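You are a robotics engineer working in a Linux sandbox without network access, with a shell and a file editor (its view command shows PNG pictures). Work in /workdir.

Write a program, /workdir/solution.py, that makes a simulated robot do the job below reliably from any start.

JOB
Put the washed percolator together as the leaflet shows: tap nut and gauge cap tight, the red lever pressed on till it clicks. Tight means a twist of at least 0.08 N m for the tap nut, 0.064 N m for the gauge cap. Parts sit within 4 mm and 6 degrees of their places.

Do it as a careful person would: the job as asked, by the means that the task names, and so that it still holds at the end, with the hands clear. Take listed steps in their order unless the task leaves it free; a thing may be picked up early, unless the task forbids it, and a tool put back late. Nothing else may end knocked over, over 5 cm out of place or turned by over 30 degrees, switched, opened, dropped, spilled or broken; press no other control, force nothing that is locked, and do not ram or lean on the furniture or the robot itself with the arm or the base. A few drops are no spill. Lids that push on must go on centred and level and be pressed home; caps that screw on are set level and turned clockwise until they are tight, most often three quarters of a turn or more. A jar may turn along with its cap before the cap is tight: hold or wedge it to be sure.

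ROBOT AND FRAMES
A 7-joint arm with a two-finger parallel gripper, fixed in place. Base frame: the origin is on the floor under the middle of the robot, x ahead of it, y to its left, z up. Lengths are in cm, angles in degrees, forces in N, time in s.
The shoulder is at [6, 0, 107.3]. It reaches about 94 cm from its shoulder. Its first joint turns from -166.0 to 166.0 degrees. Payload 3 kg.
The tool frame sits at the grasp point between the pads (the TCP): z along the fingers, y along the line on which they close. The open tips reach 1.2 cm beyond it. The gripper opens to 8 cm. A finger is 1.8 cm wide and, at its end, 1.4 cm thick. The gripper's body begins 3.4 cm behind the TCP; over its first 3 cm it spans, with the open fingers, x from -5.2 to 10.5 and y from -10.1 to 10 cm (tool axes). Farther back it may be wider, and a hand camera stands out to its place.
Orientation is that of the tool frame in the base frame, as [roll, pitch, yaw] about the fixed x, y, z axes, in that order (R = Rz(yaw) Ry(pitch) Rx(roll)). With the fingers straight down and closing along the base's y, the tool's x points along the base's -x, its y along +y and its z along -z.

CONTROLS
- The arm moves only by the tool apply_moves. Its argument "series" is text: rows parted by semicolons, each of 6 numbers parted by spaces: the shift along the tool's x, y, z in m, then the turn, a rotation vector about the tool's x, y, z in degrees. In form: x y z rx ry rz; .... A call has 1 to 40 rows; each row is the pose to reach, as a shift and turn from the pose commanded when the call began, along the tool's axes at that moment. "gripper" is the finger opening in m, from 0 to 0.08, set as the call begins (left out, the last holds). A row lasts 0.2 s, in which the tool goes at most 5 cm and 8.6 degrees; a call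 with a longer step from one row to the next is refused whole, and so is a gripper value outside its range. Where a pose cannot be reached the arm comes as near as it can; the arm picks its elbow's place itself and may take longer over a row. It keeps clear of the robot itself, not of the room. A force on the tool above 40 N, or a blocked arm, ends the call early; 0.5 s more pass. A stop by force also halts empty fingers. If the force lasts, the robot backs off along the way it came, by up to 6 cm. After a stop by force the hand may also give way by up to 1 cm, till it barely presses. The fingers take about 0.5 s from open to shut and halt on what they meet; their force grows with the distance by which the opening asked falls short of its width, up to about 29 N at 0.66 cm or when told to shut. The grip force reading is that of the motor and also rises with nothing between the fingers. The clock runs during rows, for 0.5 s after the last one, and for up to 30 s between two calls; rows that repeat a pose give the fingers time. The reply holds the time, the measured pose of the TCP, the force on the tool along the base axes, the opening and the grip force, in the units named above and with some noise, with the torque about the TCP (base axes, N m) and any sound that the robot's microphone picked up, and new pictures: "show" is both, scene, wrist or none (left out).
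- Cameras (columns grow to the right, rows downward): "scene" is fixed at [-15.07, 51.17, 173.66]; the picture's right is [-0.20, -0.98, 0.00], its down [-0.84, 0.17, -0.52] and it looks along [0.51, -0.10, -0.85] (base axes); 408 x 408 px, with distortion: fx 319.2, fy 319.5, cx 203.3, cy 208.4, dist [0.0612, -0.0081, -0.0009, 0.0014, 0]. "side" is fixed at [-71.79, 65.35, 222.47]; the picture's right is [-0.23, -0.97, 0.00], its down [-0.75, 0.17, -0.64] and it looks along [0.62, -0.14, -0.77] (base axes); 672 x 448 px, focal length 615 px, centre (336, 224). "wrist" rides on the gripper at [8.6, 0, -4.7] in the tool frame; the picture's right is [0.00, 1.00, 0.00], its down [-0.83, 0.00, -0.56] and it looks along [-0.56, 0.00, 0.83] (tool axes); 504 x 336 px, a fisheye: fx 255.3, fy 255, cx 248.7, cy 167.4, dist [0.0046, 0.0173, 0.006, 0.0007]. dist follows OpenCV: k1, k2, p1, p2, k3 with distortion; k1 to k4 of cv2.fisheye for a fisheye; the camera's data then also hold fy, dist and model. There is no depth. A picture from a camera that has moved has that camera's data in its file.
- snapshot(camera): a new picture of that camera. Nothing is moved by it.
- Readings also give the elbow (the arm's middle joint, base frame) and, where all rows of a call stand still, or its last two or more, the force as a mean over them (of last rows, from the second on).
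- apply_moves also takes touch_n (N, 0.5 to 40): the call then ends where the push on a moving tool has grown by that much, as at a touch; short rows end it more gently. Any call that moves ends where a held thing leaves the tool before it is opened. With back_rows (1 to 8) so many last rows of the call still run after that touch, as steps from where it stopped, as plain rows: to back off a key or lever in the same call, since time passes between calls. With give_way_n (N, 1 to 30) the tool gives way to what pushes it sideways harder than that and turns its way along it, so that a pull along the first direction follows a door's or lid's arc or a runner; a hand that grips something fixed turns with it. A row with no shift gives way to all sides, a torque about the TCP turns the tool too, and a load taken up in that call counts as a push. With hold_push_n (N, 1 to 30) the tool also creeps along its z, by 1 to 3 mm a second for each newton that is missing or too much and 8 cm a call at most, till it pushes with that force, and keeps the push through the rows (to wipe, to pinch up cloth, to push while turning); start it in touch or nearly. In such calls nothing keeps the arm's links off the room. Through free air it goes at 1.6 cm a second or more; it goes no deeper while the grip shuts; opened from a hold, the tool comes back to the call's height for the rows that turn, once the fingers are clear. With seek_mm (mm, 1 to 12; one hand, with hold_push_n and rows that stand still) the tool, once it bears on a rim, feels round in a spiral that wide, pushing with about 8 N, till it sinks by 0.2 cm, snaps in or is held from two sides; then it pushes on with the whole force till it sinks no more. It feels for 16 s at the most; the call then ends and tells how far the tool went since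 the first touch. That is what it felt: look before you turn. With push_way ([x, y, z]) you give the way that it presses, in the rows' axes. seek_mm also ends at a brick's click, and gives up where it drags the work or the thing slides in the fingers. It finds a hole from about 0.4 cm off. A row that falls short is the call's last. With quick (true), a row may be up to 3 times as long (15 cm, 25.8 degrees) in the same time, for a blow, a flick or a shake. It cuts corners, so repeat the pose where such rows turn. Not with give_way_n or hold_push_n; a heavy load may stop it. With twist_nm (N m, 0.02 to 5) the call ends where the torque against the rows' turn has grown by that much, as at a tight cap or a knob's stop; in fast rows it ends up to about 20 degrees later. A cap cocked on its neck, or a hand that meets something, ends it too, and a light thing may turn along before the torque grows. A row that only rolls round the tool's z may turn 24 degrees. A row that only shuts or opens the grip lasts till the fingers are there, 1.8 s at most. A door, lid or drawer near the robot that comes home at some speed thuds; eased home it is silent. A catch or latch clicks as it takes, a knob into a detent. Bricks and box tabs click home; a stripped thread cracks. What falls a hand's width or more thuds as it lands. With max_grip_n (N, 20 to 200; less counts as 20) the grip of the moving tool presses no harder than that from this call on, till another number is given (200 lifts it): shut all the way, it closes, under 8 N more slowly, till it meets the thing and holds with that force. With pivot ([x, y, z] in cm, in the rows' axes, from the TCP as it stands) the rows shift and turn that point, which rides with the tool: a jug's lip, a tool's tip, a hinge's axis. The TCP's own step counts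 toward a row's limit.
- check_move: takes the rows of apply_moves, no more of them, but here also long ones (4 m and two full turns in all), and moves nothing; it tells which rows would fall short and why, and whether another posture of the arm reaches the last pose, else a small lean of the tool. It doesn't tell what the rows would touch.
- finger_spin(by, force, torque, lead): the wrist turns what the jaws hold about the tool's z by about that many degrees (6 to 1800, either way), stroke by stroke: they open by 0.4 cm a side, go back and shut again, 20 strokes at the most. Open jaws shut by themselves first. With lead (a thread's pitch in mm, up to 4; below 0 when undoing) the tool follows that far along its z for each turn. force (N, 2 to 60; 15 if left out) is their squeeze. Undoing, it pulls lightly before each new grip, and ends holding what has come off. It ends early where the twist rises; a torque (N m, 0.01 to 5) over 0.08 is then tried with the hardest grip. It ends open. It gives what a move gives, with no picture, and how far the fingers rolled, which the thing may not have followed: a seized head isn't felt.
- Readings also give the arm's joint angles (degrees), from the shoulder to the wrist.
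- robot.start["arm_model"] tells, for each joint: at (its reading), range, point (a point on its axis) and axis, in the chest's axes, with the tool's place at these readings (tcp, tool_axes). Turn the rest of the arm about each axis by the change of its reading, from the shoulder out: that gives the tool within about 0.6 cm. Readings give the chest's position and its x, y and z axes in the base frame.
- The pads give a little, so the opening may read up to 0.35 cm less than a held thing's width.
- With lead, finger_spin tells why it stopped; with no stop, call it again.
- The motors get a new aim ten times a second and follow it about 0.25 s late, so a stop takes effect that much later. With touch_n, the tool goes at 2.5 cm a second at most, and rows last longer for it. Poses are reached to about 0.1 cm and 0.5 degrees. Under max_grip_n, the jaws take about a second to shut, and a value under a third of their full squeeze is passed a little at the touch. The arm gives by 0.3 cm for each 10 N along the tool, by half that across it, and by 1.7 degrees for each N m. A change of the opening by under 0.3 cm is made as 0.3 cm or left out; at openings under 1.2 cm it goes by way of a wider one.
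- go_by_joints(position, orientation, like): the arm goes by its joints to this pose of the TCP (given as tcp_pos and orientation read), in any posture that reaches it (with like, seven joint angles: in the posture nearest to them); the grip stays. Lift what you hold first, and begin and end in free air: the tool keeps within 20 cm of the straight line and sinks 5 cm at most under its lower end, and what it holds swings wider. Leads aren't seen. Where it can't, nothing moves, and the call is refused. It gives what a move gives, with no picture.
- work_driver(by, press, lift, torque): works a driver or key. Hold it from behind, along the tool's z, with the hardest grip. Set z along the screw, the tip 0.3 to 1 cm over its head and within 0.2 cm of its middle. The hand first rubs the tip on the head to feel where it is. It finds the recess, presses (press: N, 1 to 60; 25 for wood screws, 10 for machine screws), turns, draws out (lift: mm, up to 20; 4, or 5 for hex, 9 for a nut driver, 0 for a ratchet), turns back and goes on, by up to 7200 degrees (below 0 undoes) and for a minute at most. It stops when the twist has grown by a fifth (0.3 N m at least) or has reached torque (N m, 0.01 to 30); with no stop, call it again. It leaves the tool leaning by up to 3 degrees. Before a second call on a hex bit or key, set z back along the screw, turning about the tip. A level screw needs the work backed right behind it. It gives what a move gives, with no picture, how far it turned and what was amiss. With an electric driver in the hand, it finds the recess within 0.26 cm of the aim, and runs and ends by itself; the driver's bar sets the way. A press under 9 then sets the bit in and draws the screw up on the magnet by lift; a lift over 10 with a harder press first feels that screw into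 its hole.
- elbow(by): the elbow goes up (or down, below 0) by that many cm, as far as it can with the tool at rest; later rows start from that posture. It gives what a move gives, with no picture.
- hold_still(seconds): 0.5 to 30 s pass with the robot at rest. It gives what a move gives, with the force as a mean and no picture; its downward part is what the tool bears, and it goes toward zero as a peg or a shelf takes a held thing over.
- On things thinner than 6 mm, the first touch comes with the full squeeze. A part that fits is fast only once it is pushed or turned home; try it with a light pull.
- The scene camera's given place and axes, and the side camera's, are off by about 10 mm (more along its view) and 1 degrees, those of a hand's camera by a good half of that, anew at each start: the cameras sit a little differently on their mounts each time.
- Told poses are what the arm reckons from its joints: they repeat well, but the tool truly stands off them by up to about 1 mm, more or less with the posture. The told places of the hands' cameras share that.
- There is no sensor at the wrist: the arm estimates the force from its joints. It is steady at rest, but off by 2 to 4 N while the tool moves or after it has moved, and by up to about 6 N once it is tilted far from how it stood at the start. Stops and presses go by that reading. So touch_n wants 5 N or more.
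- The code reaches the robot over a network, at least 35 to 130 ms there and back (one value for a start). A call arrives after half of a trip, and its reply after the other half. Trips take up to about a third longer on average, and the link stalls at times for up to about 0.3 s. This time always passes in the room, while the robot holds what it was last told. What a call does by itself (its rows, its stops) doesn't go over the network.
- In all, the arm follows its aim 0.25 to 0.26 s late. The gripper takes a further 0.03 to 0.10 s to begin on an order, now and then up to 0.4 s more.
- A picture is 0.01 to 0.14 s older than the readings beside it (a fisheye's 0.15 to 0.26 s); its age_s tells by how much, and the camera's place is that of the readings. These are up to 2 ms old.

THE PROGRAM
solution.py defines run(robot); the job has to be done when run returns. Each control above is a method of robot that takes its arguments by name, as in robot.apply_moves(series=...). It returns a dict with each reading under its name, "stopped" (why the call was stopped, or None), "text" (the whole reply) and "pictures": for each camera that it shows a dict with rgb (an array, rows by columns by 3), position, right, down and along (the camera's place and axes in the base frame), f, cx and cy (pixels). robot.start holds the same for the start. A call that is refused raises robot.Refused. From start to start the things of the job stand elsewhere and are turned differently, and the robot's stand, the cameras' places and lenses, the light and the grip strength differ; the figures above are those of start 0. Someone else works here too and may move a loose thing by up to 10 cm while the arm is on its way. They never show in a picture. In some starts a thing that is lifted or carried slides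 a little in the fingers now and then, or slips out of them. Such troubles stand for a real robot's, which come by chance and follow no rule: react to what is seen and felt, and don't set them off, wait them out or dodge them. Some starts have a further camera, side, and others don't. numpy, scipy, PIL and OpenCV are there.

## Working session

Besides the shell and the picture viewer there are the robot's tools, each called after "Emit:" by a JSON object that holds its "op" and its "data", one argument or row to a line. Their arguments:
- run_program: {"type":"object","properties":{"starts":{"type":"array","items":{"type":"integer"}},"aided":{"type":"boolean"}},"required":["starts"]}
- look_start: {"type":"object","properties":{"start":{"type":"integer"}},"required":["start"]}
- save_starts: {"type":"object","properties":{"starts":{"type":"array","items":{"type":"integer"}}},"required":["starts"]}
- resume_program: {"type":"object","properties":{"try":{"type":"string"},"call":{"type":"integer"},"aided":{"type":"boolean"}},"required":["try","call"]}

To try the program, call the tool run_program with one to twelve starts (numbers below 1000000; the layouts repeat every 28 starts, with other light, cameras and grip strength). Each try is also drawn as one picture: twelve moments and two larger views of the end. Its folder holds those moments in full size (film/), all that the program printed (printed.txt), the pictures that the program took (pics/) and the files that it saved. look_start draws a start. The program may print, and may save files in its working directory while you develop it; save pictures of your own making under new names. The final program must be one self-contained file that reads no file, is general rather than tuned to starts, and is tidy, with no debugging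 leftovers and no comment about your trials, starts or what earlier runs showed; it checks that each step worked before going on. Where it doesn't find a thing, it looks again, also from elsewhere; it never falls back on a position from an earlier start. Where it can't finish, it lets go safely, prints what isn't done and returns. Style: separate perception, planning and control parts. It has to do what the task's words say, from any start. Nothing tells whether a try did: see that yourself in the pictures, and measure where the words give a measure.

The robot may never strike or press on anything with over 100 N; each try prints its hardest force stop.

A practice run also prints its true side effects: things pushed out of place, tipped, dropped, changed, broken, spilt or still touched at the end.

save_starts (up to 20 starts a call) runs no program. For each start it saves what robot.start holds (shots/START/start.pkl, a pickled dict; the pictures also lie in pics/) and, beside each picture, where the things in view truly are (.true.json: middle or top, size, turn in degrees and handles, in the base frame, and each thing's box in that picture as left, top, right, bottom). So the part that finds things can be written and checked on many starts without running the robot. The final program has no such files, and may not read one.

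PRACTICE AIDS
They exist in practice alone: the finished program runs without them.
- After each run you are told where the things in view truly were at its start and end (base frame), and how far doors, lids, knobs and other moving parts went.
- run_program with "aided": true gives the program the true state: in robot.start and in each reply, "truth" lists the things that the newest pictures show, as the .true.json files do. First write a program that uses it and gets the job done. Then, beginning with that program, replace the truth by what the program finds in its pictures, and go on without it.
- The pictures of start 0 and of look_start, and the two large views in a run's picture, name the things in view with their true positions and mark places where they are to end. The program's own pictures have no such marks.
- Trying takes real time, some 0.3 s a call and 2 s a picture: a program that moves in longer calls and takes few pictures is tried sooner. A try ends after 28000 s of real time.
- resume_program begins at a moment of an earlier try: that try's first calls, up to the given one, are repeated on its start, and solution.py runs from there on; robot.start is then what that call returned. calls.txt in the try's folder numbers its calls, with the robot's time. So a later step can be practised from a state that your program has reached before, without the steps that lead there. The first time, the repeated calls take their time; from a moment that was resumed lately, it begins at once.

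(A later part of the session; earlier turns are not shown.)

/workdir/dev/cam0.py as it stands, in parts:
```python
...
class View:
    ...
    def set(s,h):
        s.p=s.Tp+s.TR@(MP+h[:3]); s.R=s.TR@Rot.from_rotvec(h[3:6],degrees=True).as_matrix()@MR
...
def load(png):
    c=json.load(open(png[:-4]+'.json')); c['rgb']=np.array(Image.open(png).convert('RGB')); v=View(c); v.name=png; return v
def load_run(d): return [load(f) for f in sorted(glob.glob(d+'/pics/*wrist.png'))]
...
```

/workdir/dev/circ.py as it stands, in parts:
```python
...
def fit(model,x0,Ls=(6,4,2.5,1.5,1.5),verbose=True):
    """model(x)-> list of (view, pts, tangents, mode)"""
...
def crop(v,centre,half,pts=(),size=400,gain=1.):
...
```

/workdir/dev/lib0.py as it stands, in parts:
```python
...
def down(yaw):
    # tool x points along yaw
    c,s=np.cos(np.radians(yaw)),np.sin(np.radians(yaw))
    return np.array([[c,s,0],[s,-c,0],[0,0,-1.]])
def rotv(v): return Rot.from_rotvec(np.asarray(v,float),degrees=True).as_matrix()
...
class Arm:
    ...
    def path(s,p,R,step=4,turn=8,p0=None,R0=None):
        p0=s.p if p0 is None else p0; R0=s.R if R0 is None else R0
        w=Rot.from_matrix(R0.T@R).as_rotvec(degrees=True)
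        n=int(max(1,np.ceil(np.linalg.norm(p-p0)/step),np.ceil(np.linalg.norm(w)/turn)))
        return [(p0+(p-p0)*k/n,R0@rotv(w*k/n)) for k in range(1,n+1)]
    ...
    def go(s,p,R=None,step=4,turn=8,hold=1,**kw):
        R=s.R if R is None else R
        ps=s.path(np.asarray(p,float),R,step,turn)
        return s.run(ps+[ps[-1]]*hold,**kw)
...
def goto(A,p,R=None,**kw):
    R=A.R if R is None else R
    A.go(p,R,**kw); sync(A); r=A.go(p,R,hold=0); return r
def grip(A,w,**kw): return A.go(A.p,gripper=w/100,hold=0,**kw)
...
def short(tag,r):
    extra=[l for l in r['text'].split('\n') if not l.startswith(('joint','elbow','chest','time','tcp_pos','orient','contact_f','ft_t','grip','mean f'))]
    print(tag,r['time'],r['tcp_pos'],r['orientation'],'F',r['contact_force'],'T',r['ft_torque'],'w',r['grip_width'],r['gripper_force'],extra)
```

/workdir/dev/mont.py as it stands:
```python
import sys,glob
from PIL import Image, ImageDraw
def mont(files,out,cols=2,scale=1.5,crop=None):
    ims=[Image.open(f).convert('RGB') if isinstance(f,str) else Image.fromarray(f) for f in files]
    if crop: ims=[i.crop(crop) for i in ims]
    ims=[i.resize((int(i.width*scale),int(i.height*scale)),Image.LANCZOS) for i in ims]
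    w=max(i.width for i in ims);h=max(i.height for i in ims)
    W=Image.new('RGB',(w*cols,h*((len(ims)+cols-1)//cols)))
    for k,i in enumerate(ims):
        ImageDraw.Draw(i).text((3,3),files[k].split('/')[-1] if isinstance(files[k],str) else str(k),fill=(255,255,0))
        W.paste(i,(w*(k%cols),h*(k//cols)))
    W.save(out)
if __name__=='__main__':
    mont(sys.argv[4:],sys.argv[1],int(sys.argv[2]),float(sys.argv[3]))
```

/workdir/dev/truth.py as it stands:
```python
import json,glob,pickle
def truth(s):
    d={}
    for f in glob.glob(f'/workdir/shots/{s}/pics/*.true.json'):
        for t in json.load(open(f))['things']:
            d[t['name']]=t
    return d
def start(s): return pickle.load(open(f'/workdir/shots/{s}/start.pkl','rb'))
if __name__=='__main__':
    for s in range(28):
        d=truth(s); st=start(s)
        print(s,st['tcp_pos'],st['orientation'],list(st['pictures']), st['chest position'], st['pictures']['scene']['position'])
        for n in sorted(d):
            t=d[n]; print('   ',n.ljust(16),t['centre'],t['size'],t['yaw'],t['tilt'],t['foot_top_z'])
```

```bash
cd /workdir; D=$(ls -d runs/*|tail -1); echo $D; head -c 3000 $D/printed.txt
```

```text
runs/008_start0
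start 38.7 [38.65, 28.19, 87.67] [179.7, 0.1, -135.0] F [1.1, -1.0, -1.9] T [-0.05, 0.04, 0.08] w 4.12 28.8 ['taken']
turn0 39.9 [38.73, 28.23, 87.38] [-180.0, 0.3, -155.1] F [2.3, -2.7, 4.2] T [0.24, 0.04, 0.22] w 4.12 28.8 []
     truth tap nut [38.7, 28.2, 86.7] -132.0 0 [85.8, 87.6]
turn1 45.7 [38.57, 28.19, 87.11] [179.9, 0.1, -155.1] F [1.2, 0.3, 2.5] T [-0.05, 0.23, 0.06] w 4.09 29.1 []
     truth tap nut [38.6, 28.2, 86.7] -172.0 0 [85.8, 87.6]
turn2 51.1 [38.69, 28.15, 86.93] [-179.9, 0.0, -155.0] F [0.3, -0.3, 2.0] T [-0.02, 0.19, 0.23] w 4.16 29.2 []
     truth tap nut [38.7, 28.2, 86.6] 148.0 0 [85.7, 87.5]
turn3 56.5 [38.77, 28.21, 86.79] [-179.9, 0.2, -155.2] F [1.7, -4.1, 4.8] T [-0.13, 0.15, 0.35] w 4.12 28.9 []
     truth tap nut [38.7, 28.2, 86.6] 107.0 0 [85.7, 87.5]
snap 0 on [38.64, 28.28, 86.64] [-180.0, 0.1, -115.0] [22.1, 3.8, 18.4, 150.6, -2.6, 25.7, -22.3]
     truth tap nut [38.6, 28.2, 86.6] 107.0 0 [85.7, 87.5]
turn4 62.2 [38.69, 28.22, 86.63] [-180.0, 0.1, -154.8] F [1.3, -3.3, 8.3] T [-0.39, 0.26, -0.02] w 4.12 29.1 []
     truth tap nut [38.6, 28.2, 86.6] 67.0 0 [85.7, 87.5]
turn5 67.8 [38.63, 28.27, 86.34] [179.9, 0.1, -155.1] F [2.5, -1.4, 2.1] T [0.08, 0.14, 0.16] w 4.16 28.9 []
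     truth tap nut [38.6, 28.2, 86.5] 27.0 0 [85.6, 87.4]
turn6 73.1 [38.68, 28.2, 86.16] [179.9, 0.0, -155.3] F [-1.0, 0.1, 5.0] T [-0.27, -0.01, 0.1] w 4.12 29.0 []
     truth tap nut [38.6, 28.2, 86.5] -14.0 0 [85.6, 87.4]
turn7 78.6 [38.69, 28.19, 85.94] [-180.0, 0.1, -155.3] F [2.4, -2.1, 5.1] T [-0.52, -0.02, 0.05] w 4.09 28.7 []
     truth tap nut [38.6, 28.1, 86.5] -55.0 0 [85.6, 87.4]
snap 1 on [38.62, 28.32, 85.74] [-180.0, 0.0, -114.8] [21.4, 5.5, 18.9, 150.5, -4.3, 24.4, -21.2]
     truth tap nut [38.6, 28.2, 86.5] -55.0 0 [85.6, 87.4]
turn8 85.0 [38.69, 28.22, 85.7] [-180.0, 0.0, -155.3] F [0.6, -4.4, 6.2] T [-0.01, -0.01, 0.16] w 4.1 28.6 []
     truth tap nut [38.6, 28.2, 86.4] -95.0 0 [85.5, 87.3]
turn9 90.8 [38.74, 28.23, 85.53] [179.8, 0.0, -155.1] F [3.5, -0.6, 4.3] T [-0.02, 0.18, 0.13] w 4.12 29.3 []
     truth tap nut [38.6, 28.1, 86.4] -136.0 0 [85.5, 87.3]
turn10 97.5 [38.63, 28.21, 85.35] [-179.9, 0.1, -155.0] F [2.4, -4.6, 4.8] T [0.22, 0.14, 0.21] w 4.14 29.1 []
     truth tap nut [38.6, 28.2, 86.4] -176.0 0 [85.5, 87.3]
turn11 103.3 [38.62, 28.25, 85.1] [-179.9, 0.1, -143.7] F [1.2, -0.8, 0.1] T [0.16, 0.09, 0.17] w 4.1 28.9 ['stopped in row 5: the torque grew by the amount asked; the commanded pose is now the measured one']
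     truth tap nut [38.6, 28.2, 86.3] 155.0 0 [85.4, 87.2]
still 104.3 [38.62, 28.25, 85.1] [-179.9, 0.0, -143.7] F [1.1, -0.5, -0.4] T [0.13, 0.09, 0.16] w 4.1 28.9 []
snap 2 on [38.62, 28.25, 85.1] [-179.9, 0.1, -143.7] [24.0, 6.5, 16.1, 150.5, -4.9, 23.2, 8.1]
     truth tap nut [38.6, 28.2, 86.3] 155.0 0 [85.4, 87.2]
```

```bash
cd /workdir; cat dev/lib0.py > solution.py; cat >> solution.py <<'E'
def run(robot):
    A=Arm(robot)
    tap=np.array([38.66,28.2,0])
    def yaw(r): return [(t['yaw'],t['centre'][2]) for t in r['truth'] if t['name'] in('tap nut','percolator')]
    grip(A,5.2)
    goto(A,tap+86.6*Z,down(248))
    for k in range(5):
        r=A.go(A.p,down(248-2*k),hold=1); print('free',r['orientation'][2],r['ft_torque'][2])
    goto(A,tap+86.6*Z,down(248))
    short('grip',grip(A,0))
    for k in range(1,16):
        r=A.go(A.p,down(248-3*k),hold=1); print(248-3*k-360,r['orientation'][2],r['ft_torque'][2],r['contact_force'],r['grip_width'],yaw(r),r['stopped'],r.get('sound'),[k for k in r if 'hear' in k or 'sound' in k])
    print(r['text'])
    grip(A,5.2)
    goto(A,tap+86.6*Z,down(245))
    r=robot.finger_spin(by=40,force=15,torque=.15,lead=3); print(r['text'],yaw(r))
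E
```

```text
(no output)
```

Emit:
{"op": "resume_program", "data": {
  "try": "008_start0",
  "call": 79,
  "aided": true
}}

```text
start 0: the program ran to its end; ended at 140 s after 30 calls; force stops 0; side effects: none; picture: runs/009_start0/film.png
truly, at the start (base frame, cm): percolator middle [48.0, 37.4, 86.3], turned -45.0 degrees; tap plunger middle [5.5, 53.4, 77.2], turned -120.0 degrees; sight tube middle [55.0, 12.6, 83.1], turned -44.0 degrees; pump stem middle [88.4, 32.8, 81.6], turned 115.0 degrees; filter basket middle [69.5, 23.3, 77.3], turned -44.0 degrees; spreader plate middle [66.6, 4.9, 75.8], turned -44.0 degrees; percolator lid middle [26.9, 60.1, 77.4], turned -40.0 degrees; tap nut middle [12.2, 52.9, 75.7], turned -81.0 degrees; tap lever middle [20.3, 47.2, 75.8], turned 4.0 degrees; gauge cap middle [23.3, 44.1, 76.3], turned -27.0 degrees
truly, at the end (base frame, cm): percolator middle [48.0, 37.3, 86.3], turned -45.0 degrees; tap plunger middle [38.6, 28.1, 85.9], turned -149.0 degrees; sight tube middle [55.0, 12.6, 83.1], turned -44.0 degrees; pump stem middle [88.4, 32.8, 81.6], turned 115.0 degrees; filter basket middle [69.5, 23.3, 77.3], turned -44.0 degrees; spreader plate middle [66.6, 4.9, 75.8], turned -44.0 degrees; percolator lid middle [26.9, 60.1, 77.4], turned -40.0 degrees; tap nut middle [38.7, 28.1, 86.3], turned 68.0 degrees; tap lever middle [20.3, 47.2, 75.8], turned 4.0 degrees; gauge cap middle [23.3, 44.1, 76.3], turned -27.0 degrees; blue parts tray middle [23.8, 56.5, 74.5], turned -40.0 degrees; teal parts tray middle [68.0, 13.9, 75.9], turned -44.0 degrees
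free -112.2 0.26
free -114.1 0.19
free -116.1 0.08
free -118.3 0.09
free -120.1 0.11
grip 115.2 [38.65, 28.21, 86.58] [-179.9, 0.0, -112.0] F [0.9, 0.4, -0.5] T [-0.17, 0.2, 0.19] w 4.16 28.7 []
-115 -115.2 0.1 [2.5, 0.8, -1.9] 4.16 [(-45.0, 86.3), (151.0, 86.3)] None None []
-118 -118.1 0.22 [1.0, 1.3, -0.4] 4.16 [(-45.0, 86.3), (148.0, 86.3)] None None []
-121 -121.3 0.03 [1.8, -0.4, -0.9] 4.16 [(-45.0, 86.3), (144.0, 86.3)] None None []
-124 -124.0 0.15 [2.4, 1.2, -0.2] 4.16 [(-45.0, 86.3), (142.0, 86.3)] None None []
-127 -127.2 0.23 [0.8, 0.0, -0.9] 4.16 [(-45.0, 86.3), (139.0, 86.3)] None None []
-130 -130.1 0.28 [0.9, -0.1, -0.4] 4.16 [(-45.0, 86.3), (136.0, 86.3)] None None []
-133 -133.3 0.22 [2.0, 1.2, -0.4] 4.16 [(-45.0, 86.3), (133.0, 86.3)] None None []
-136 -136.0 0.31 [0.1, 2.0, -0.1] 4.16 [(-45.0, 86.3), (130.0, 86.3)] None None []
-139 -139.1 0.01 [3.7, 0.5, -0.7] 4.16 [(-45.0, 86.3), (127.0, 86.3)] None None []
-142 -142.0 0.21 [4.0, 0.5, -1.8] 4.16 [(-45.0, 86.3), (124.0, 86.3)] None None []
-145 -145.2 0.07 [4.6, 0.6, -0.6] 4.16 [(-45.0, 86.3), (120.0, 86.3)] None None []
-148 -148.3 0.05 [4.6, -0.2, -1.9] 4.16 [(-45.0, 86.3), (117.0, 86.3)] None None []
-151 -151.3 0.06 [2.3, -2.4, -0.3] 4.16 [(-45.0, 86.3), (114.0, 86.3)] None None []
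-154 -154.3 -0.03 [2.0, -2.1, -0.2] 4.16 [(-45.0, 86.3), (111.0, 86.3)] None None []
-157 -157.0 0.12 [2.5, -4.2, -0.9] 4.16 [(-45.0, 86.3), (109.0, 86.3)] None None []
time: 130.0
tcp_pos: [38.76, 28.14, 86.54]
orientation: [-179.7, 0.1, -157.0]
contact_force: [2.5, -4.2, -0.9]
ft_torque: [0.2, -0.09, 0.12]
grip_width: 4.16
gripper_force: 28.7
joint angles: [23.6, 4.0, 16.7, 150.5, -3.4, 25.7, 20.3]
elbow: [14.3, 6.2, 138.29]
joints allow a turn about the tool's z of: [100.0, -230.0]
chest position: [0.01, -0.03, 107.31]
chest axes: [[1.0, 0.0, -0.0001], [0.0, 1.0, 0.0001], [0.0001, -0.0001, 1.0]]
time: 139.9
tcp_pos: [38.62, 28.1, 86.6]
orientation: [179.6, -0.1, -155.3]
contact_force: [1.2, -0.2, 0.3]
mean force: [1.63, -0.25, -0.03]
ft_torque: [0.12, 0.2, 0.22]
grip_width: 6.34
gripper_force: 0.1
joint angles: [22.9, 3.7, 17.4, 150.8, -1.6, 25.6, 17.1]
elbow: [14.18, 6.1, 138.31]
chest position: [-0.0, -0.02, 107.31]
chest axes: [[1.0, 0.0, 0.0], [0.0, 1.0, 0.0], [0.0, 0.0, 1.0]]
fingers rolled: 40.0
strokes: 1 [(-45.0, 86.3), (68.0, 86.3)]
```

```bash
cd /workdir; cat dev/lib0.py > solution.py; cat >> solution.py <<'E'
def run(robot):
    A=Arm(robot)
    tap=np.array([38.66,28.2,0])
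    def yaw(r): return [(t['yaw'],t['foot_top_z'][0]) for t in r['truth'] if t['name'] in('tap nut','percolator')]
    z=86.6; n=0
    for k in range(16):
        grip(A,5.2)
        goto(A,tap+z*Z,down(247))
        grip(A,0)
        for j in range(1,5):
            z-=.3*11/360
            r=A.go(tap+z*Z,down(247-11*j),hold=0); print(k,247-11*j-360,r['orientation'][2],r['ft_torque'][2],r['contact_force'],r['grip_width'],yaw(r),r['stopped'],[l for l in r['text'].split('\n')[7:] if not l.startswith(('joint','elbow','chest'))])
            n+=r['ft_torque'][2]>.42
            if n>=5: return
E
```

```text
(no output)
```

Emit:
{"op": "resume_program", "data": {
  "try": "009_start0",
  "call": 110,
  "aided": true
}}

```text
refused: call: 1 to 109 in that try
```

Emit:
{"op": "resume_program", "data": {
  "try": "009_start0",
  "call": 109,
  "aided": true
}}

```text
start 0: the program ran to its end; ended at 195 s after 48 calls; force stops 0; side effects: pc bonnet is still touched; picture: runs/010_start0/film.png
truly, at the start (base frame, cm): percolator middle [48.0, 37.4, 86.3], turned -45.0 degrees; tap plunger middle [5.5, 53.4, 77.2], turned -120.0 degrees; sight tube middle [55.0, 12.6, 83.1], turned -44.0 degrees; pump stem middle [88.4, 32.8, 81.6], turned 115.0 degrees; filter basket middle [69.5, 23.3, 77.3], turned -44.0 degrees; spreader plate middle [66.6, 4.9, 75.8], turned -44.0 degrees; percolator lid middle [26.9, 60.1, 77.4], turned -40.0 degrees; tap nut middle [12.2, 52.9, 75.7], turned -81.0 degrees; tap lever middle [20.3, 47.2, 75.8], turned 4.0 degrees; gauge cap middle [23.3, 44.1, 76.3], turned -27.0 degrees
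truly, at the end (base frame, cm): percolator middle [47.9, 37.3, 86.3], turned -46.0 degrees; tap plunger middle [38.5, 28.1, 85.9], turned -149.0 degrees; sight tube middle [55.0, 12.6, 83.1], turned -44.0 degrees; pump stem middle [88.4, 32.8, 81.6], turned 115.0 degrees; filter basket middle [69.5, 23.3, 77.3], turned -44.0 degrees; spreader plate middle [66.6, 4.9, 75.8], turned -44.0 degrees; percolator lid middle [26.9, 60.1, 77.4], turned -40.0 degrees; tap nut middle [38.5, 28.1, 86.1], turned -127.0 degrees; tap lever middle [20.3, 47.2, 75.8], turned 4.0 degrees; gauge cap middle [23.3, 44.1, 76.3], turned -27.0 degrees; blue parts tray middle [23.8, 56.5, 74.5], turned -40.0 degrees; teal parts tray middle [68.0, 13.9, 75.9], turned -44.0 degrees
0 -124 -124.3 0.16 [2.6, 0.8, -1.0] 4.16 [(-45.0, 74.0), (57.0, 85.3)] None []
0 -135 -135.3 0.15 [4.9, -1.3, -0.8] 4.16 [(-45.0, 74.0), (46.0, 85.3)] None []
0 -146 -146.3 0.21 [4.6, -2.7, -0.7] 4.16 [(-45.0, 74.0), (35.0, 85.3)] None []
0 -157 -157.1 0.23 [3.8, -2.3, -0.1] 4.16 [(-45.0, 74.0), (25.0, 85.3)] None []
1 -124 -124.0 0.12 [1.8, 0.1, -0.7] 4.12 [(-45.0, 74.0), (13.0, 85.3)] None []
1 -135 -135.0 0.25 [2.1, 0.6, 0.6] 4.12 [(-45.0, 74.0), (2.0, 85.3)] None []
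1 -146 -146.2 0.33 [4.1, -0.1, -0.1] 4.12 [(-45.0, 74.0), (-9.0, 85.3)] None []
1 -157 -156.9 0.18 [4.3, -0.4, -1.3] 4.12 [(-45.0, 74.0), (-20.0, 85.3)] None []
2 -124 -124.1 0.17 [1.6, -0.4, -1.1] 4.14 [(-45.0, 74.0), (-32.0, 85.3)] None []
2 -135 -135.2 0.1 [4.0, -0.7, -1.8] 4.14 [(-45.0, 74.0), (-43.0, 85.3)] None []
2 -146 -146.2 0.29 [5.1, -1.5, -1.1] 4.14 [(-45.0, 74.0), (-54.0, 85.3)] None []
2 -157 -157.2 0.26 [2.4, -3.4, 0.5] 4.14 [(-45.0, 74.0), (-65.0, 85.2)] None []
3 -124 -124.2 0.09 [1.6, 0.6, -0.6] 4.1 [(-45.0, 74.0), (-76.0, 85.2)] None []
3 -135 -135.1 0.11 [2.6, -0.4, -0.8] 4.1 [(-45.0, 74.0), (-87.0, 85.2)] None []
3 -146 -146.1 0.17 [4.8, 0.7, -1.1] 4.1 [(-45.0, 74.0), (-98.0, 85.2)] None []
3 -157 -156.9 0.15 [2.0, -2.9, -0.3] 4.1 [(-45.0, 74.0), (-108.0, 85.2)] None []
4 -124 -123.8 0.13 [1.6, 1.5, -0.2] 4.14 [(-45.0, 74.0), (-119.0, 85.2)] None []
4 -135 -134.5 0.2 [5.2, 0.4, -1.5] 4.1 [(-45.0, 74.0), (-126.0, 85.2)] None []
4 -146 -145.0 0.81 [1.2, -1.6, -0.2] 4.1 [(-45.0, 74.0), (-127.0, 85.2)] None []
4 -157 -156.5 0.49 [0.4, 0.8, -0.8] 4.14 [(-45.0, 74.0), (-127.0, 85.2)] None []
5 -124 -123.1 0.71 [1.2, 1.3, 1.9] 4.16 [(-45.0, 74.0), (-126.0, 85.2)] None []
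5 -135 -134.9 0.3 [2.5, 0.2, 2.3] 4.1 [(-45.0, 74.0), (-126.0, 85.2)] None []
5 -146 -145.2 0.74 [0.0, 0.3, 1.7] 4.1 [(-45.0, 74.0), (-127.0, 85.2)] None []
5 -157 -156.0 0.62 [2.1, -0.7, -0.6] 4.16 [(-46.0, 74.0), (-127.0, 85.2)] None []
```

```bash
cd /workdir; cat > dev/kin0.py <<'E'
import sys; sys.path.insert(0,'dev')
from truth import *
from cam0 import *
from mont import mont
from lib0 import rotv,down
st=start(0); m=st['arm_model']
at=np.array(m['at']); P=np.array(m['point'])+st['chest position']; AX=np.array(m['axis']); AX/=np.linalg.norm(AX,axis=1)[:,None]
def fk(q):
    R=np.eye(3); t=np.zeros(3); out=[]
    for i in range(7):
        out.append((R@P[i]+t,R@AX[i]))
        r=rotv(AX[i]*(q[i]-at[i])); t=R@(P[i]-r@P[i])+t; R=R@r
    return out,R@(np.array(m['tcp'])+st['chest position'])+t,R@np.array(m['tool_axes']).T
if __name__=='__main__':
    o,p,R=fk(np.zeros(7))
    for a in o: print(a)
    print(p,R)
    print(fk([24.0, 6.5, 16.1, 150.5, -4.9, 23.2, 8.1])[1:])
    for s in range(1,6):
        s_=start(s); print(fk(s_['arm_model']['at'])[1],s_['tcp_pos'],s_['arm_model']['range']==m['range'])
E
python3 dev/kin0.py
```

```text
(array([  6.  ,  -0.02, 107.31]), array([0., 0., 1.]))
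(array([  6.  ,  -0.02, 107.31]), array([-0.,  1.,  0.]))
(array([  6.  ,  -0.02, 138.9 ]), array([-0., -0.,  1.]))
(array([ 14.25,  -0.02, 138.91]), array([-0.,  1.,  0.]))
(array([  6.  ,  -0.02, 177.31]), array([ 0., -0.,  1.]))
(array([  6.  ,  -0.02, 177.31]), array([0., 1., 0.]))
(array([ -2.81,  -0.03, 188.  ]), array([-0., -0.,  1.]))
[ -2.8   -0.02 198.  ] [[ 1.  0. -0.]
 [-0.  1. -0.]
 [ 0.  0.  1.]]
(array([38.64, 28.28, 85.13]), array([[-0.8 , -0.59,  0.  ],
       [-0.59,  0.8 , -0.  ],
       [-0.  , -0.  , -1.  ]]))
[ 13.99  38.   108.67] [13.99, 38.01, 108.65] True
[ 43.62   5.72 105.53] [43.62, 5.75, 105.51] True
[ 32.39 -19.65 107.07] [32.41, -19.61, 107.05] True
[ 16.13  36.81 108.74] [16.12, 36.83, 108.73] True
[  6.71  41.75 104.56] [6.72, 41.77, 104.53] True
```

```bash
cd /workdir; cat > dev/kin1.py <<'E'
import sys; sys.path.insert(0,'dev')
from truth import *
from cam0 import *
from mont import mont
from lib0 import rotv
OFF=np.array([[6,0,107.3],[0,0,0],[0,0,31.6],[8.25,0,0],[-8.25,0,38.4],[0,0,0],[-8.8,0,20.7]])
def frames(q):
    R=np.eye(3);p=np.zeros(3);o=[]
    for i in range(7):
        p=p+R@OFF[i]; R=R@rotv(np.eye(3)[2-i%2]*q[i]); o.append((p,R))
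    return o
def ring(c,ax,r):
    ax=np.array(ax,float);u=np.cross(ax,[1,0,0]) if abs(ax[0])<.9 else np.cross(ax,[0,1,0]);u/=np.linalg.norm(u);v=np.cross(ax,u);a=np.linspace(0,2*np.pi,40)
    return np.array(c)+r*(np.cos(a)[:,None]*u+np.sin(a)[:,None]*v)
def box(lo,hi):
    o=[]
    for k in range(3):
        for a in (0,1):
            for b in (0,1):
                p=np.zeros((2,3));p[:,k]=lo[k],hi[k];p[:,(k+1)%3]=(lo,hi)[a][(k+1)%3];p[:,(k+2)%3]=(lo,hi)[b][(k+2)%3];o.append(p)
    return o
W={4:[ring([0,4,0],[0,1,0],5),ring([0,12,0],[0,1,0],4.5),ring([0,0,-24],[0,0,1],5.7),ring([0,7,-12],[0,0,1],4)],5:[ring([0,-4.4,0],[0,1,0],4.8),ring([-8.8,0,-8.2],[0,0,1],4.4),ring([-8.8,0,5],[0,0,1],4.4)],
 6:box([-3.2,-10.2,-10],[3.2,10.2,-3.4])+[ring([0,0,-10],[0,0,1],4.4),np.array([[-5.2,-10,-3.4],[-5.2,10,-3.4]]),np.array([[10.5,-2,-3.4],[10.5,2,-3.4]]),np.array([[0,-4,0],[0,4,0]])]}
ims=[]
for s,cam in [(6,'scene'),(5,'scene'),(4,'scene'),(14,'scene'),(1,'scene'),(13,'scene')]:
    st=start(s);c=st['pictures'][cam];F=frames(st['joint angles'])
    def pr(X):
        q=(X-c['position'])@np.array([c['right'],c['down'],c['along']]).T
        return cv2.projectPoints(q,np.zeros(3),np.zeros(3),np.array([[c['f'],0,c['cx']],[0,c.get('fy',c['f']),c['cy']],[0,0,1]]),c.get('dist',np.zeros(5)))[0][:,0]
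    ctr=pr(F[5][0][None]*.6+F[6][0][None]*.4)[0];S=3
    M=np.array([[S,0,270-S*ctr[0]],[0,S,270-S*ctr[1]]]);im=cv2.warpAffine(c['rgb'],M,(540,540),flags=cv2.INTER_CUBIC)
    for k,ws in W.items():
        for w in ws: cv2.polylines(im,[(pr(w@F[k][1].T+F[k][0])*S+M[:,2]).astype(np.int32)],False,(0,200,0),1,cv2.LINE_AA)
    ims.append(im)
mont(ims,'view/a.png',3,1)
E
python3 dev/kin1.py
```

```text
(no output)
```

View /workdir/view/a.png

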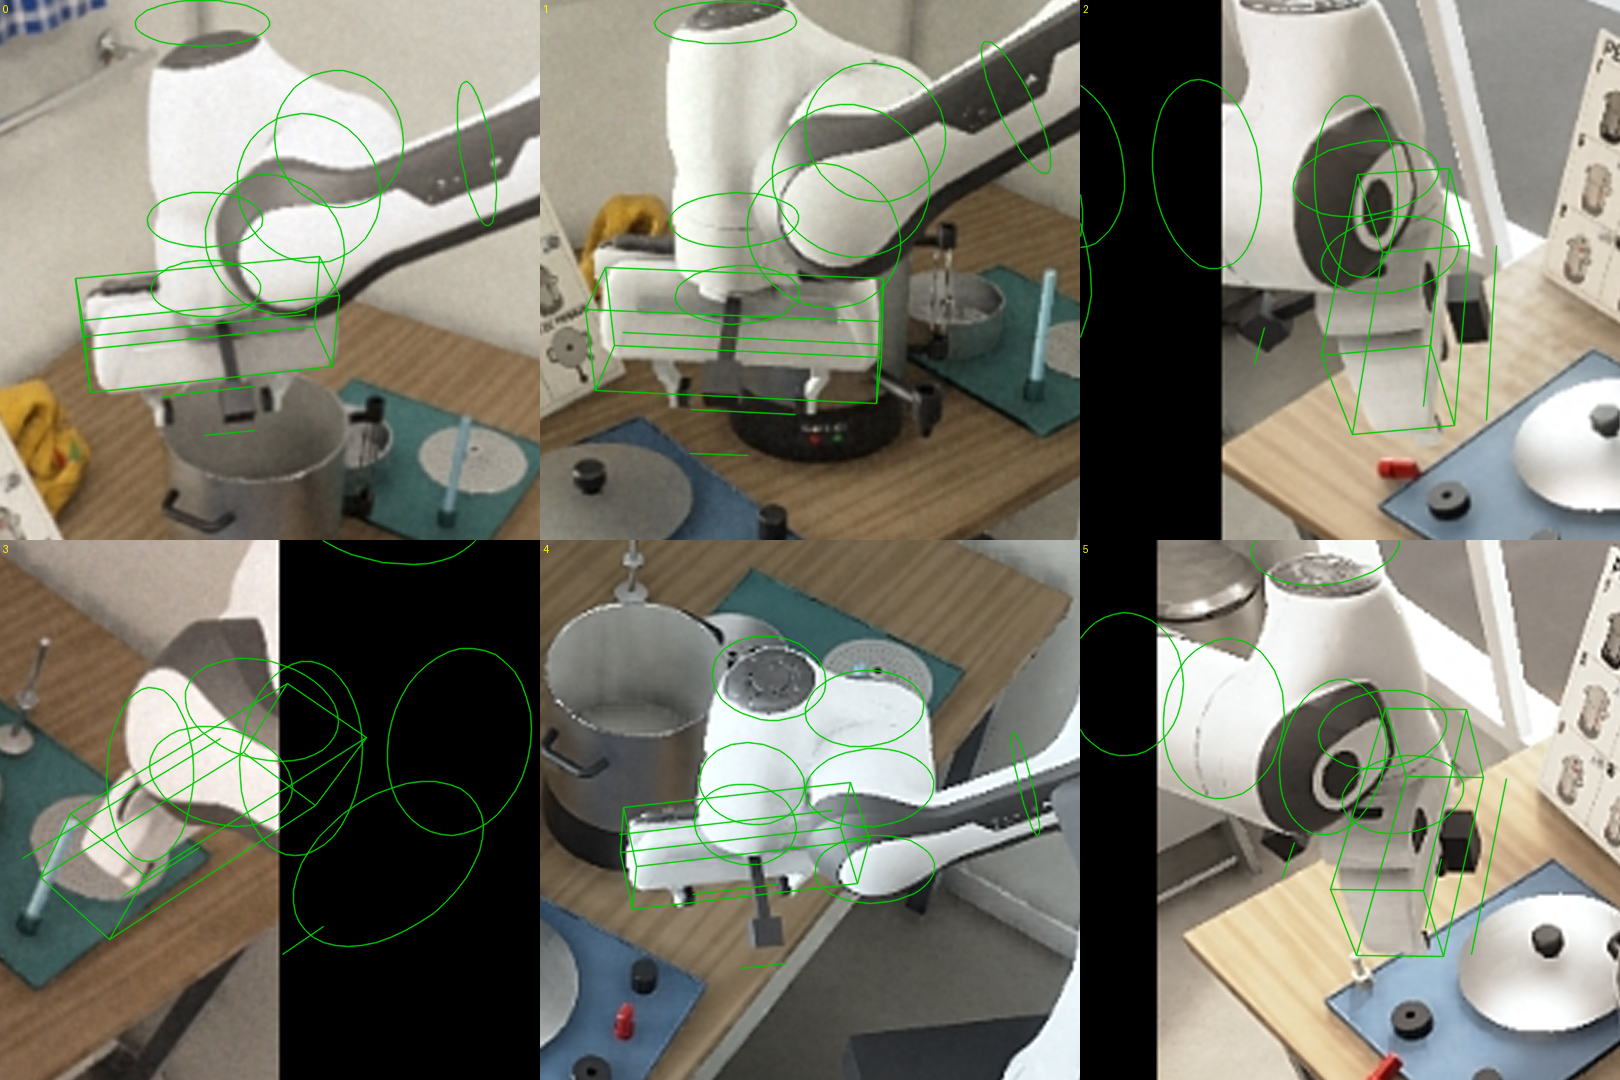

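```bash
cd /workdir; cat > dev/t5.py <<'E'
import sys; sys.path.insert(0,'dev')
from circ import *
import circ
circ.inside=lambda uv:np.ones(len(uv))
B=load_run('runs/006_start0')[1:]
h=np.load('dev/h0.npy')
vs=[(B[k],4.0) for k in (0,2,4,6,13,18)]+[(B[10],2.51),(B[11],1.01),(B[12],0.0)]
for v,w in vs: v.TR=np.eye(3); v.Tp=np.zeros(3); v.set(h)
def seg(a,b,n=14):
    a=np.array(a,float);b=np.array(b,float); t=np.linspace(.15,.85,n)[:,None]
    return a+(b-a)*t,np.tile((b-a)/np.linalg.norm(b-a),(n,1))
def lines(x,w):
    a,b,b2,z0,z1,c,c2,a2,z2,dy=x
    o=[]
    for s in (-1,1):
        o+=[seg((a,dy+s*(w+b),z0),(a,dy+s*(w+b2),z1)),seg((a,dy+s*(w+c),z2),(-a2,dy+s*(w+c2),z2)),seg((a,dy+s*(w+.05),z1),(a,dy+s*(w+b2),z1)),seg((-a2,dy+s*w,z2),(-a2,dy+s*(w+c2),z2))]
    return o
x0=[.9,.9,.9,-.8,1.2,.85,.85,.9,-.8,0]
x=fit(lambda x:[(v,X,T,0) for v,w in vs for X,T in lines(x,w)],x0,Ls=(5,4,3,2,1.5,1.5),verbose=False);print(x)
mont([crop(v,np.array([0,s*w,0]),2.5,[X for X,T in lines(x,w)],gain=1.5) for s in (-1,1) for v,w in [vs[1],vs[5],vs[6],vs[8]]],'view/a.png',4,1)
E
python3 dev/t5.py
```

```text
[ 0.927  0.939  0.899 -0.333  1.072  0.675  0.671  0.51  -0.862  0.071]
```

View /workdir/view/a.png

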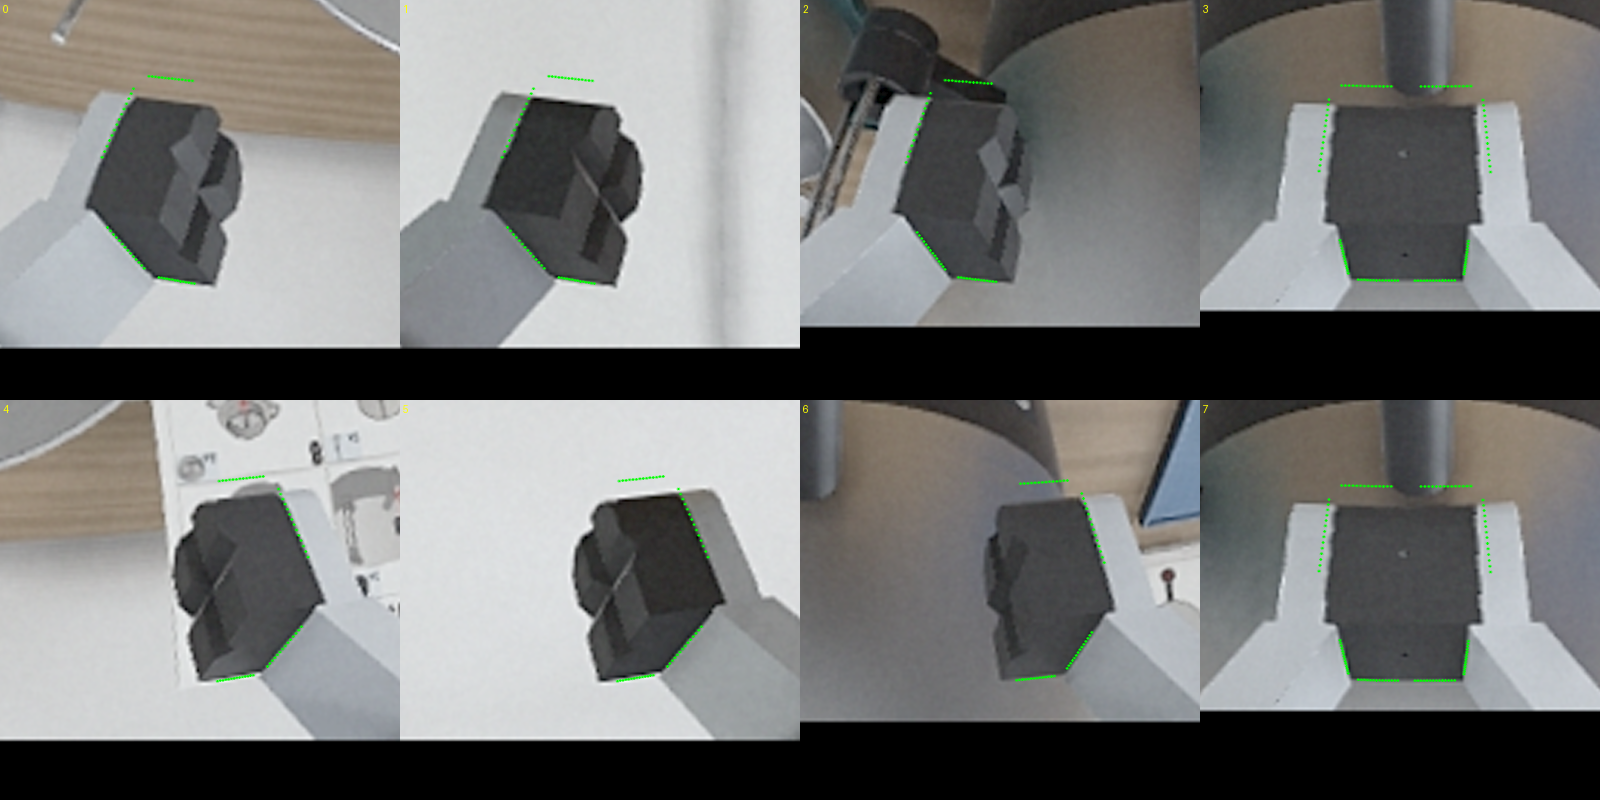

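```bash
cd /workdir; ls; ls dev runs; cat dev/lib0.py
```

```text
dev
pics
runs
shots
solution.py
start0
view
dev:
cam0.py
circ.py
h0.npy
kin0.py
kin1.py
lib0.py
mont.py
mount.py
summ.py
t1.py
t2.py
t3.py
t4.py
t5.py
truth.py

runs:
002_start1
004_start0
005_start0
006_start0
007_start0
008_start0
009_start0
010_start0
import numpy as np, cv2, pickle
from scipy.spatial.transform import Rotation as Rot
np.set_printoptions(precision=2,suppress=True,linewidth=160)
def unit(v): v=np.asarray(v,float); return v/np.linalg.norm(v)
def pose_of(r): return np.array(r['tcp_pos'],float), Rot.from_euler('xyz',r['orientation'],degrees=True).as_matrix()
def down(yaw):
    # tool x points along yaw
    c,s=np.cos(np.radians(yaw)),np.sin(np.radians(yaw))
    return np.array([[c,s,0],[s,-c,0],[0,0,-1.]])
def rotv(v): return Rot.from_rotvec(np.asarray(v,float),degrees=True).as_matrix()
CAMP=np.array([8.6,0,-4.7]); CAMR=np.array([[0,1,0],[-.8277,0,-.5612],[-.5612,0,.8277]]).T
def look_pose(target,dist,az,elev):
    """camera looks at target along azimuth az, elev degrees below the horizon; fingers under the camera in the picture"""
    a,e=np.radians(az),np.radians(elev)
    along=np.array([np.cos(a)*np.cos(e),np.sin(a)*np.cos(e),-np.sin(e)])
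    right=np.array([-np.sin(a),np.cos(a),0])
    dn=np.cross(along,right)
    Rc=np.array([right,dn,along]).T
    R=Rc@CAMR.T
    pc=np.asarray(target,float)-dist*along
    return pc-R@CAMP,R
class Arm:
    def __init__(s,robot):
        s.r=robot; s.last=robot.start; s.p,s.R=pose_of(robot.start); s.log=[]
    def rows(s,poses):
        out=[]
        for p,R in poses:
            d=s.R.T@(p-s.p)/100; w=Rot.from_matrix(s.R.T@R).as_rotvec(degrees=True)
            out.append(' '.join(f'{x:.5f}' for x in (*d,*w)))
        return '; '.join(out)
    def path(s,p,R,step=4,turn=8,p0=None,R0=None):
        p0=s.p if p0 is None else p0; R0=s.R if R0 is None else R0
        w=Rot.from_matrix(R0.T@R).as_rotvec(degrees=True)
        n=int(max(1,np.ceil(np.linalg.norm(p-p0)/step),np.ceil(np.linalg.norm(w)/turn)))
        return [(p0+(p-p0)*k/n,R0@rotv(w*k/n)) for k in range(1,n+1)]
    def run(s,poses,**kw):
        while poses:
            part,poses=poses[:40],poses[40:]
            r=s.r.apply_moves(series=s.rows(part),**kw); s.last=r
            s.p,s.R=part[-1]
            mp,mR=pose_of(r)
            if r['stopped'] or np.linalg.norm(mp-s.p)>1.0:
                print('   stop/short:',r['text'].replace('\n',' | ')[:900],' wanted',s.p)
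                s.p,s.R=mp,mR
                break
        return r
    def go(s,p,R=None,step=4,turn=8,hold=1,**kw):
        R=s.R if R is None else R
        ps=s.path(np.asarray(p,float),R,step,turn)
        return s.run(ps+[ps[-1]]*hold,**kw)
    def snap(s,tag,cam='wrist'):
        r=s.r.snapshot(camera=cam)
        s.log.append((tag,{k:v for k,v in r.items()},s.last['tcp_pos'],s.last['orientation']))
        print('snap',len(s.log)-1,tag,s.last['tcp_pos'],s.last['orientation'],s.last['joint angles'])
        return r
    def save(s): pickle.dump(s.log,open('log.pkl','wb'))
def things(r): return {t['name']:t for t in r['truth']}
Z=np.array([0,0,1.])
def brief(tag,r):
    t=[l for l in r['text'].split('\n') if not l.startswith(('joint angles','elbow','chest'))]
    print(tag,'|',' | '.join(t).replace('contact_force','F').replace('orientation','o').replace('ft_torque','T').replace('gripper_force','gf').replace('grip_width','w').replace('tcp_pos','p'))
def tell(r,*names):
    for t in r.get('truth',[]):
        if t['name'] in names: print('     truth',t['name'],t['centre'],t['yaw'],t['tilt'],t['foot_top_z'])
def sync(A): A.p,A.R=pose_of(A.last)
def goto(A,p,R=None,**kw):
    R=A.R if R is None else R
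    A.go(p,R,**kw); sync(A); r=A.go(p,R,hold=0); return r
def grip(A,w,**kw): return A.go(A.p,gripper=w/100,hold=0,**kw)
def touch(A,d,n=6,step=.3,**kw):
    ps=A.path(A.p+d,A.R,step)
    r=A.r.apply_moves(series=A.rows(ps),touch_n=n,**kw); A.last=r; sync(A); return r
def raw(A,ps,**kw):
    r=A.r.apply_moves(series=A.rows(ps),**kw); A.last=r; sync(A); return r
def short(tag,r):
    extra=[l for l in r['text'].split('\n') if not l.startswith(('joint','elbow','chest','time','tcp_pos','orient','contact_f','ft_t','grip','mean f'))]
    print(tag,r['time'],r['tcp_pos'],r['orientation'],'F',r['contact_force'],'T',r['ft_torque'],'w',r['grip_width'],r['gripper_force'],extra)
```

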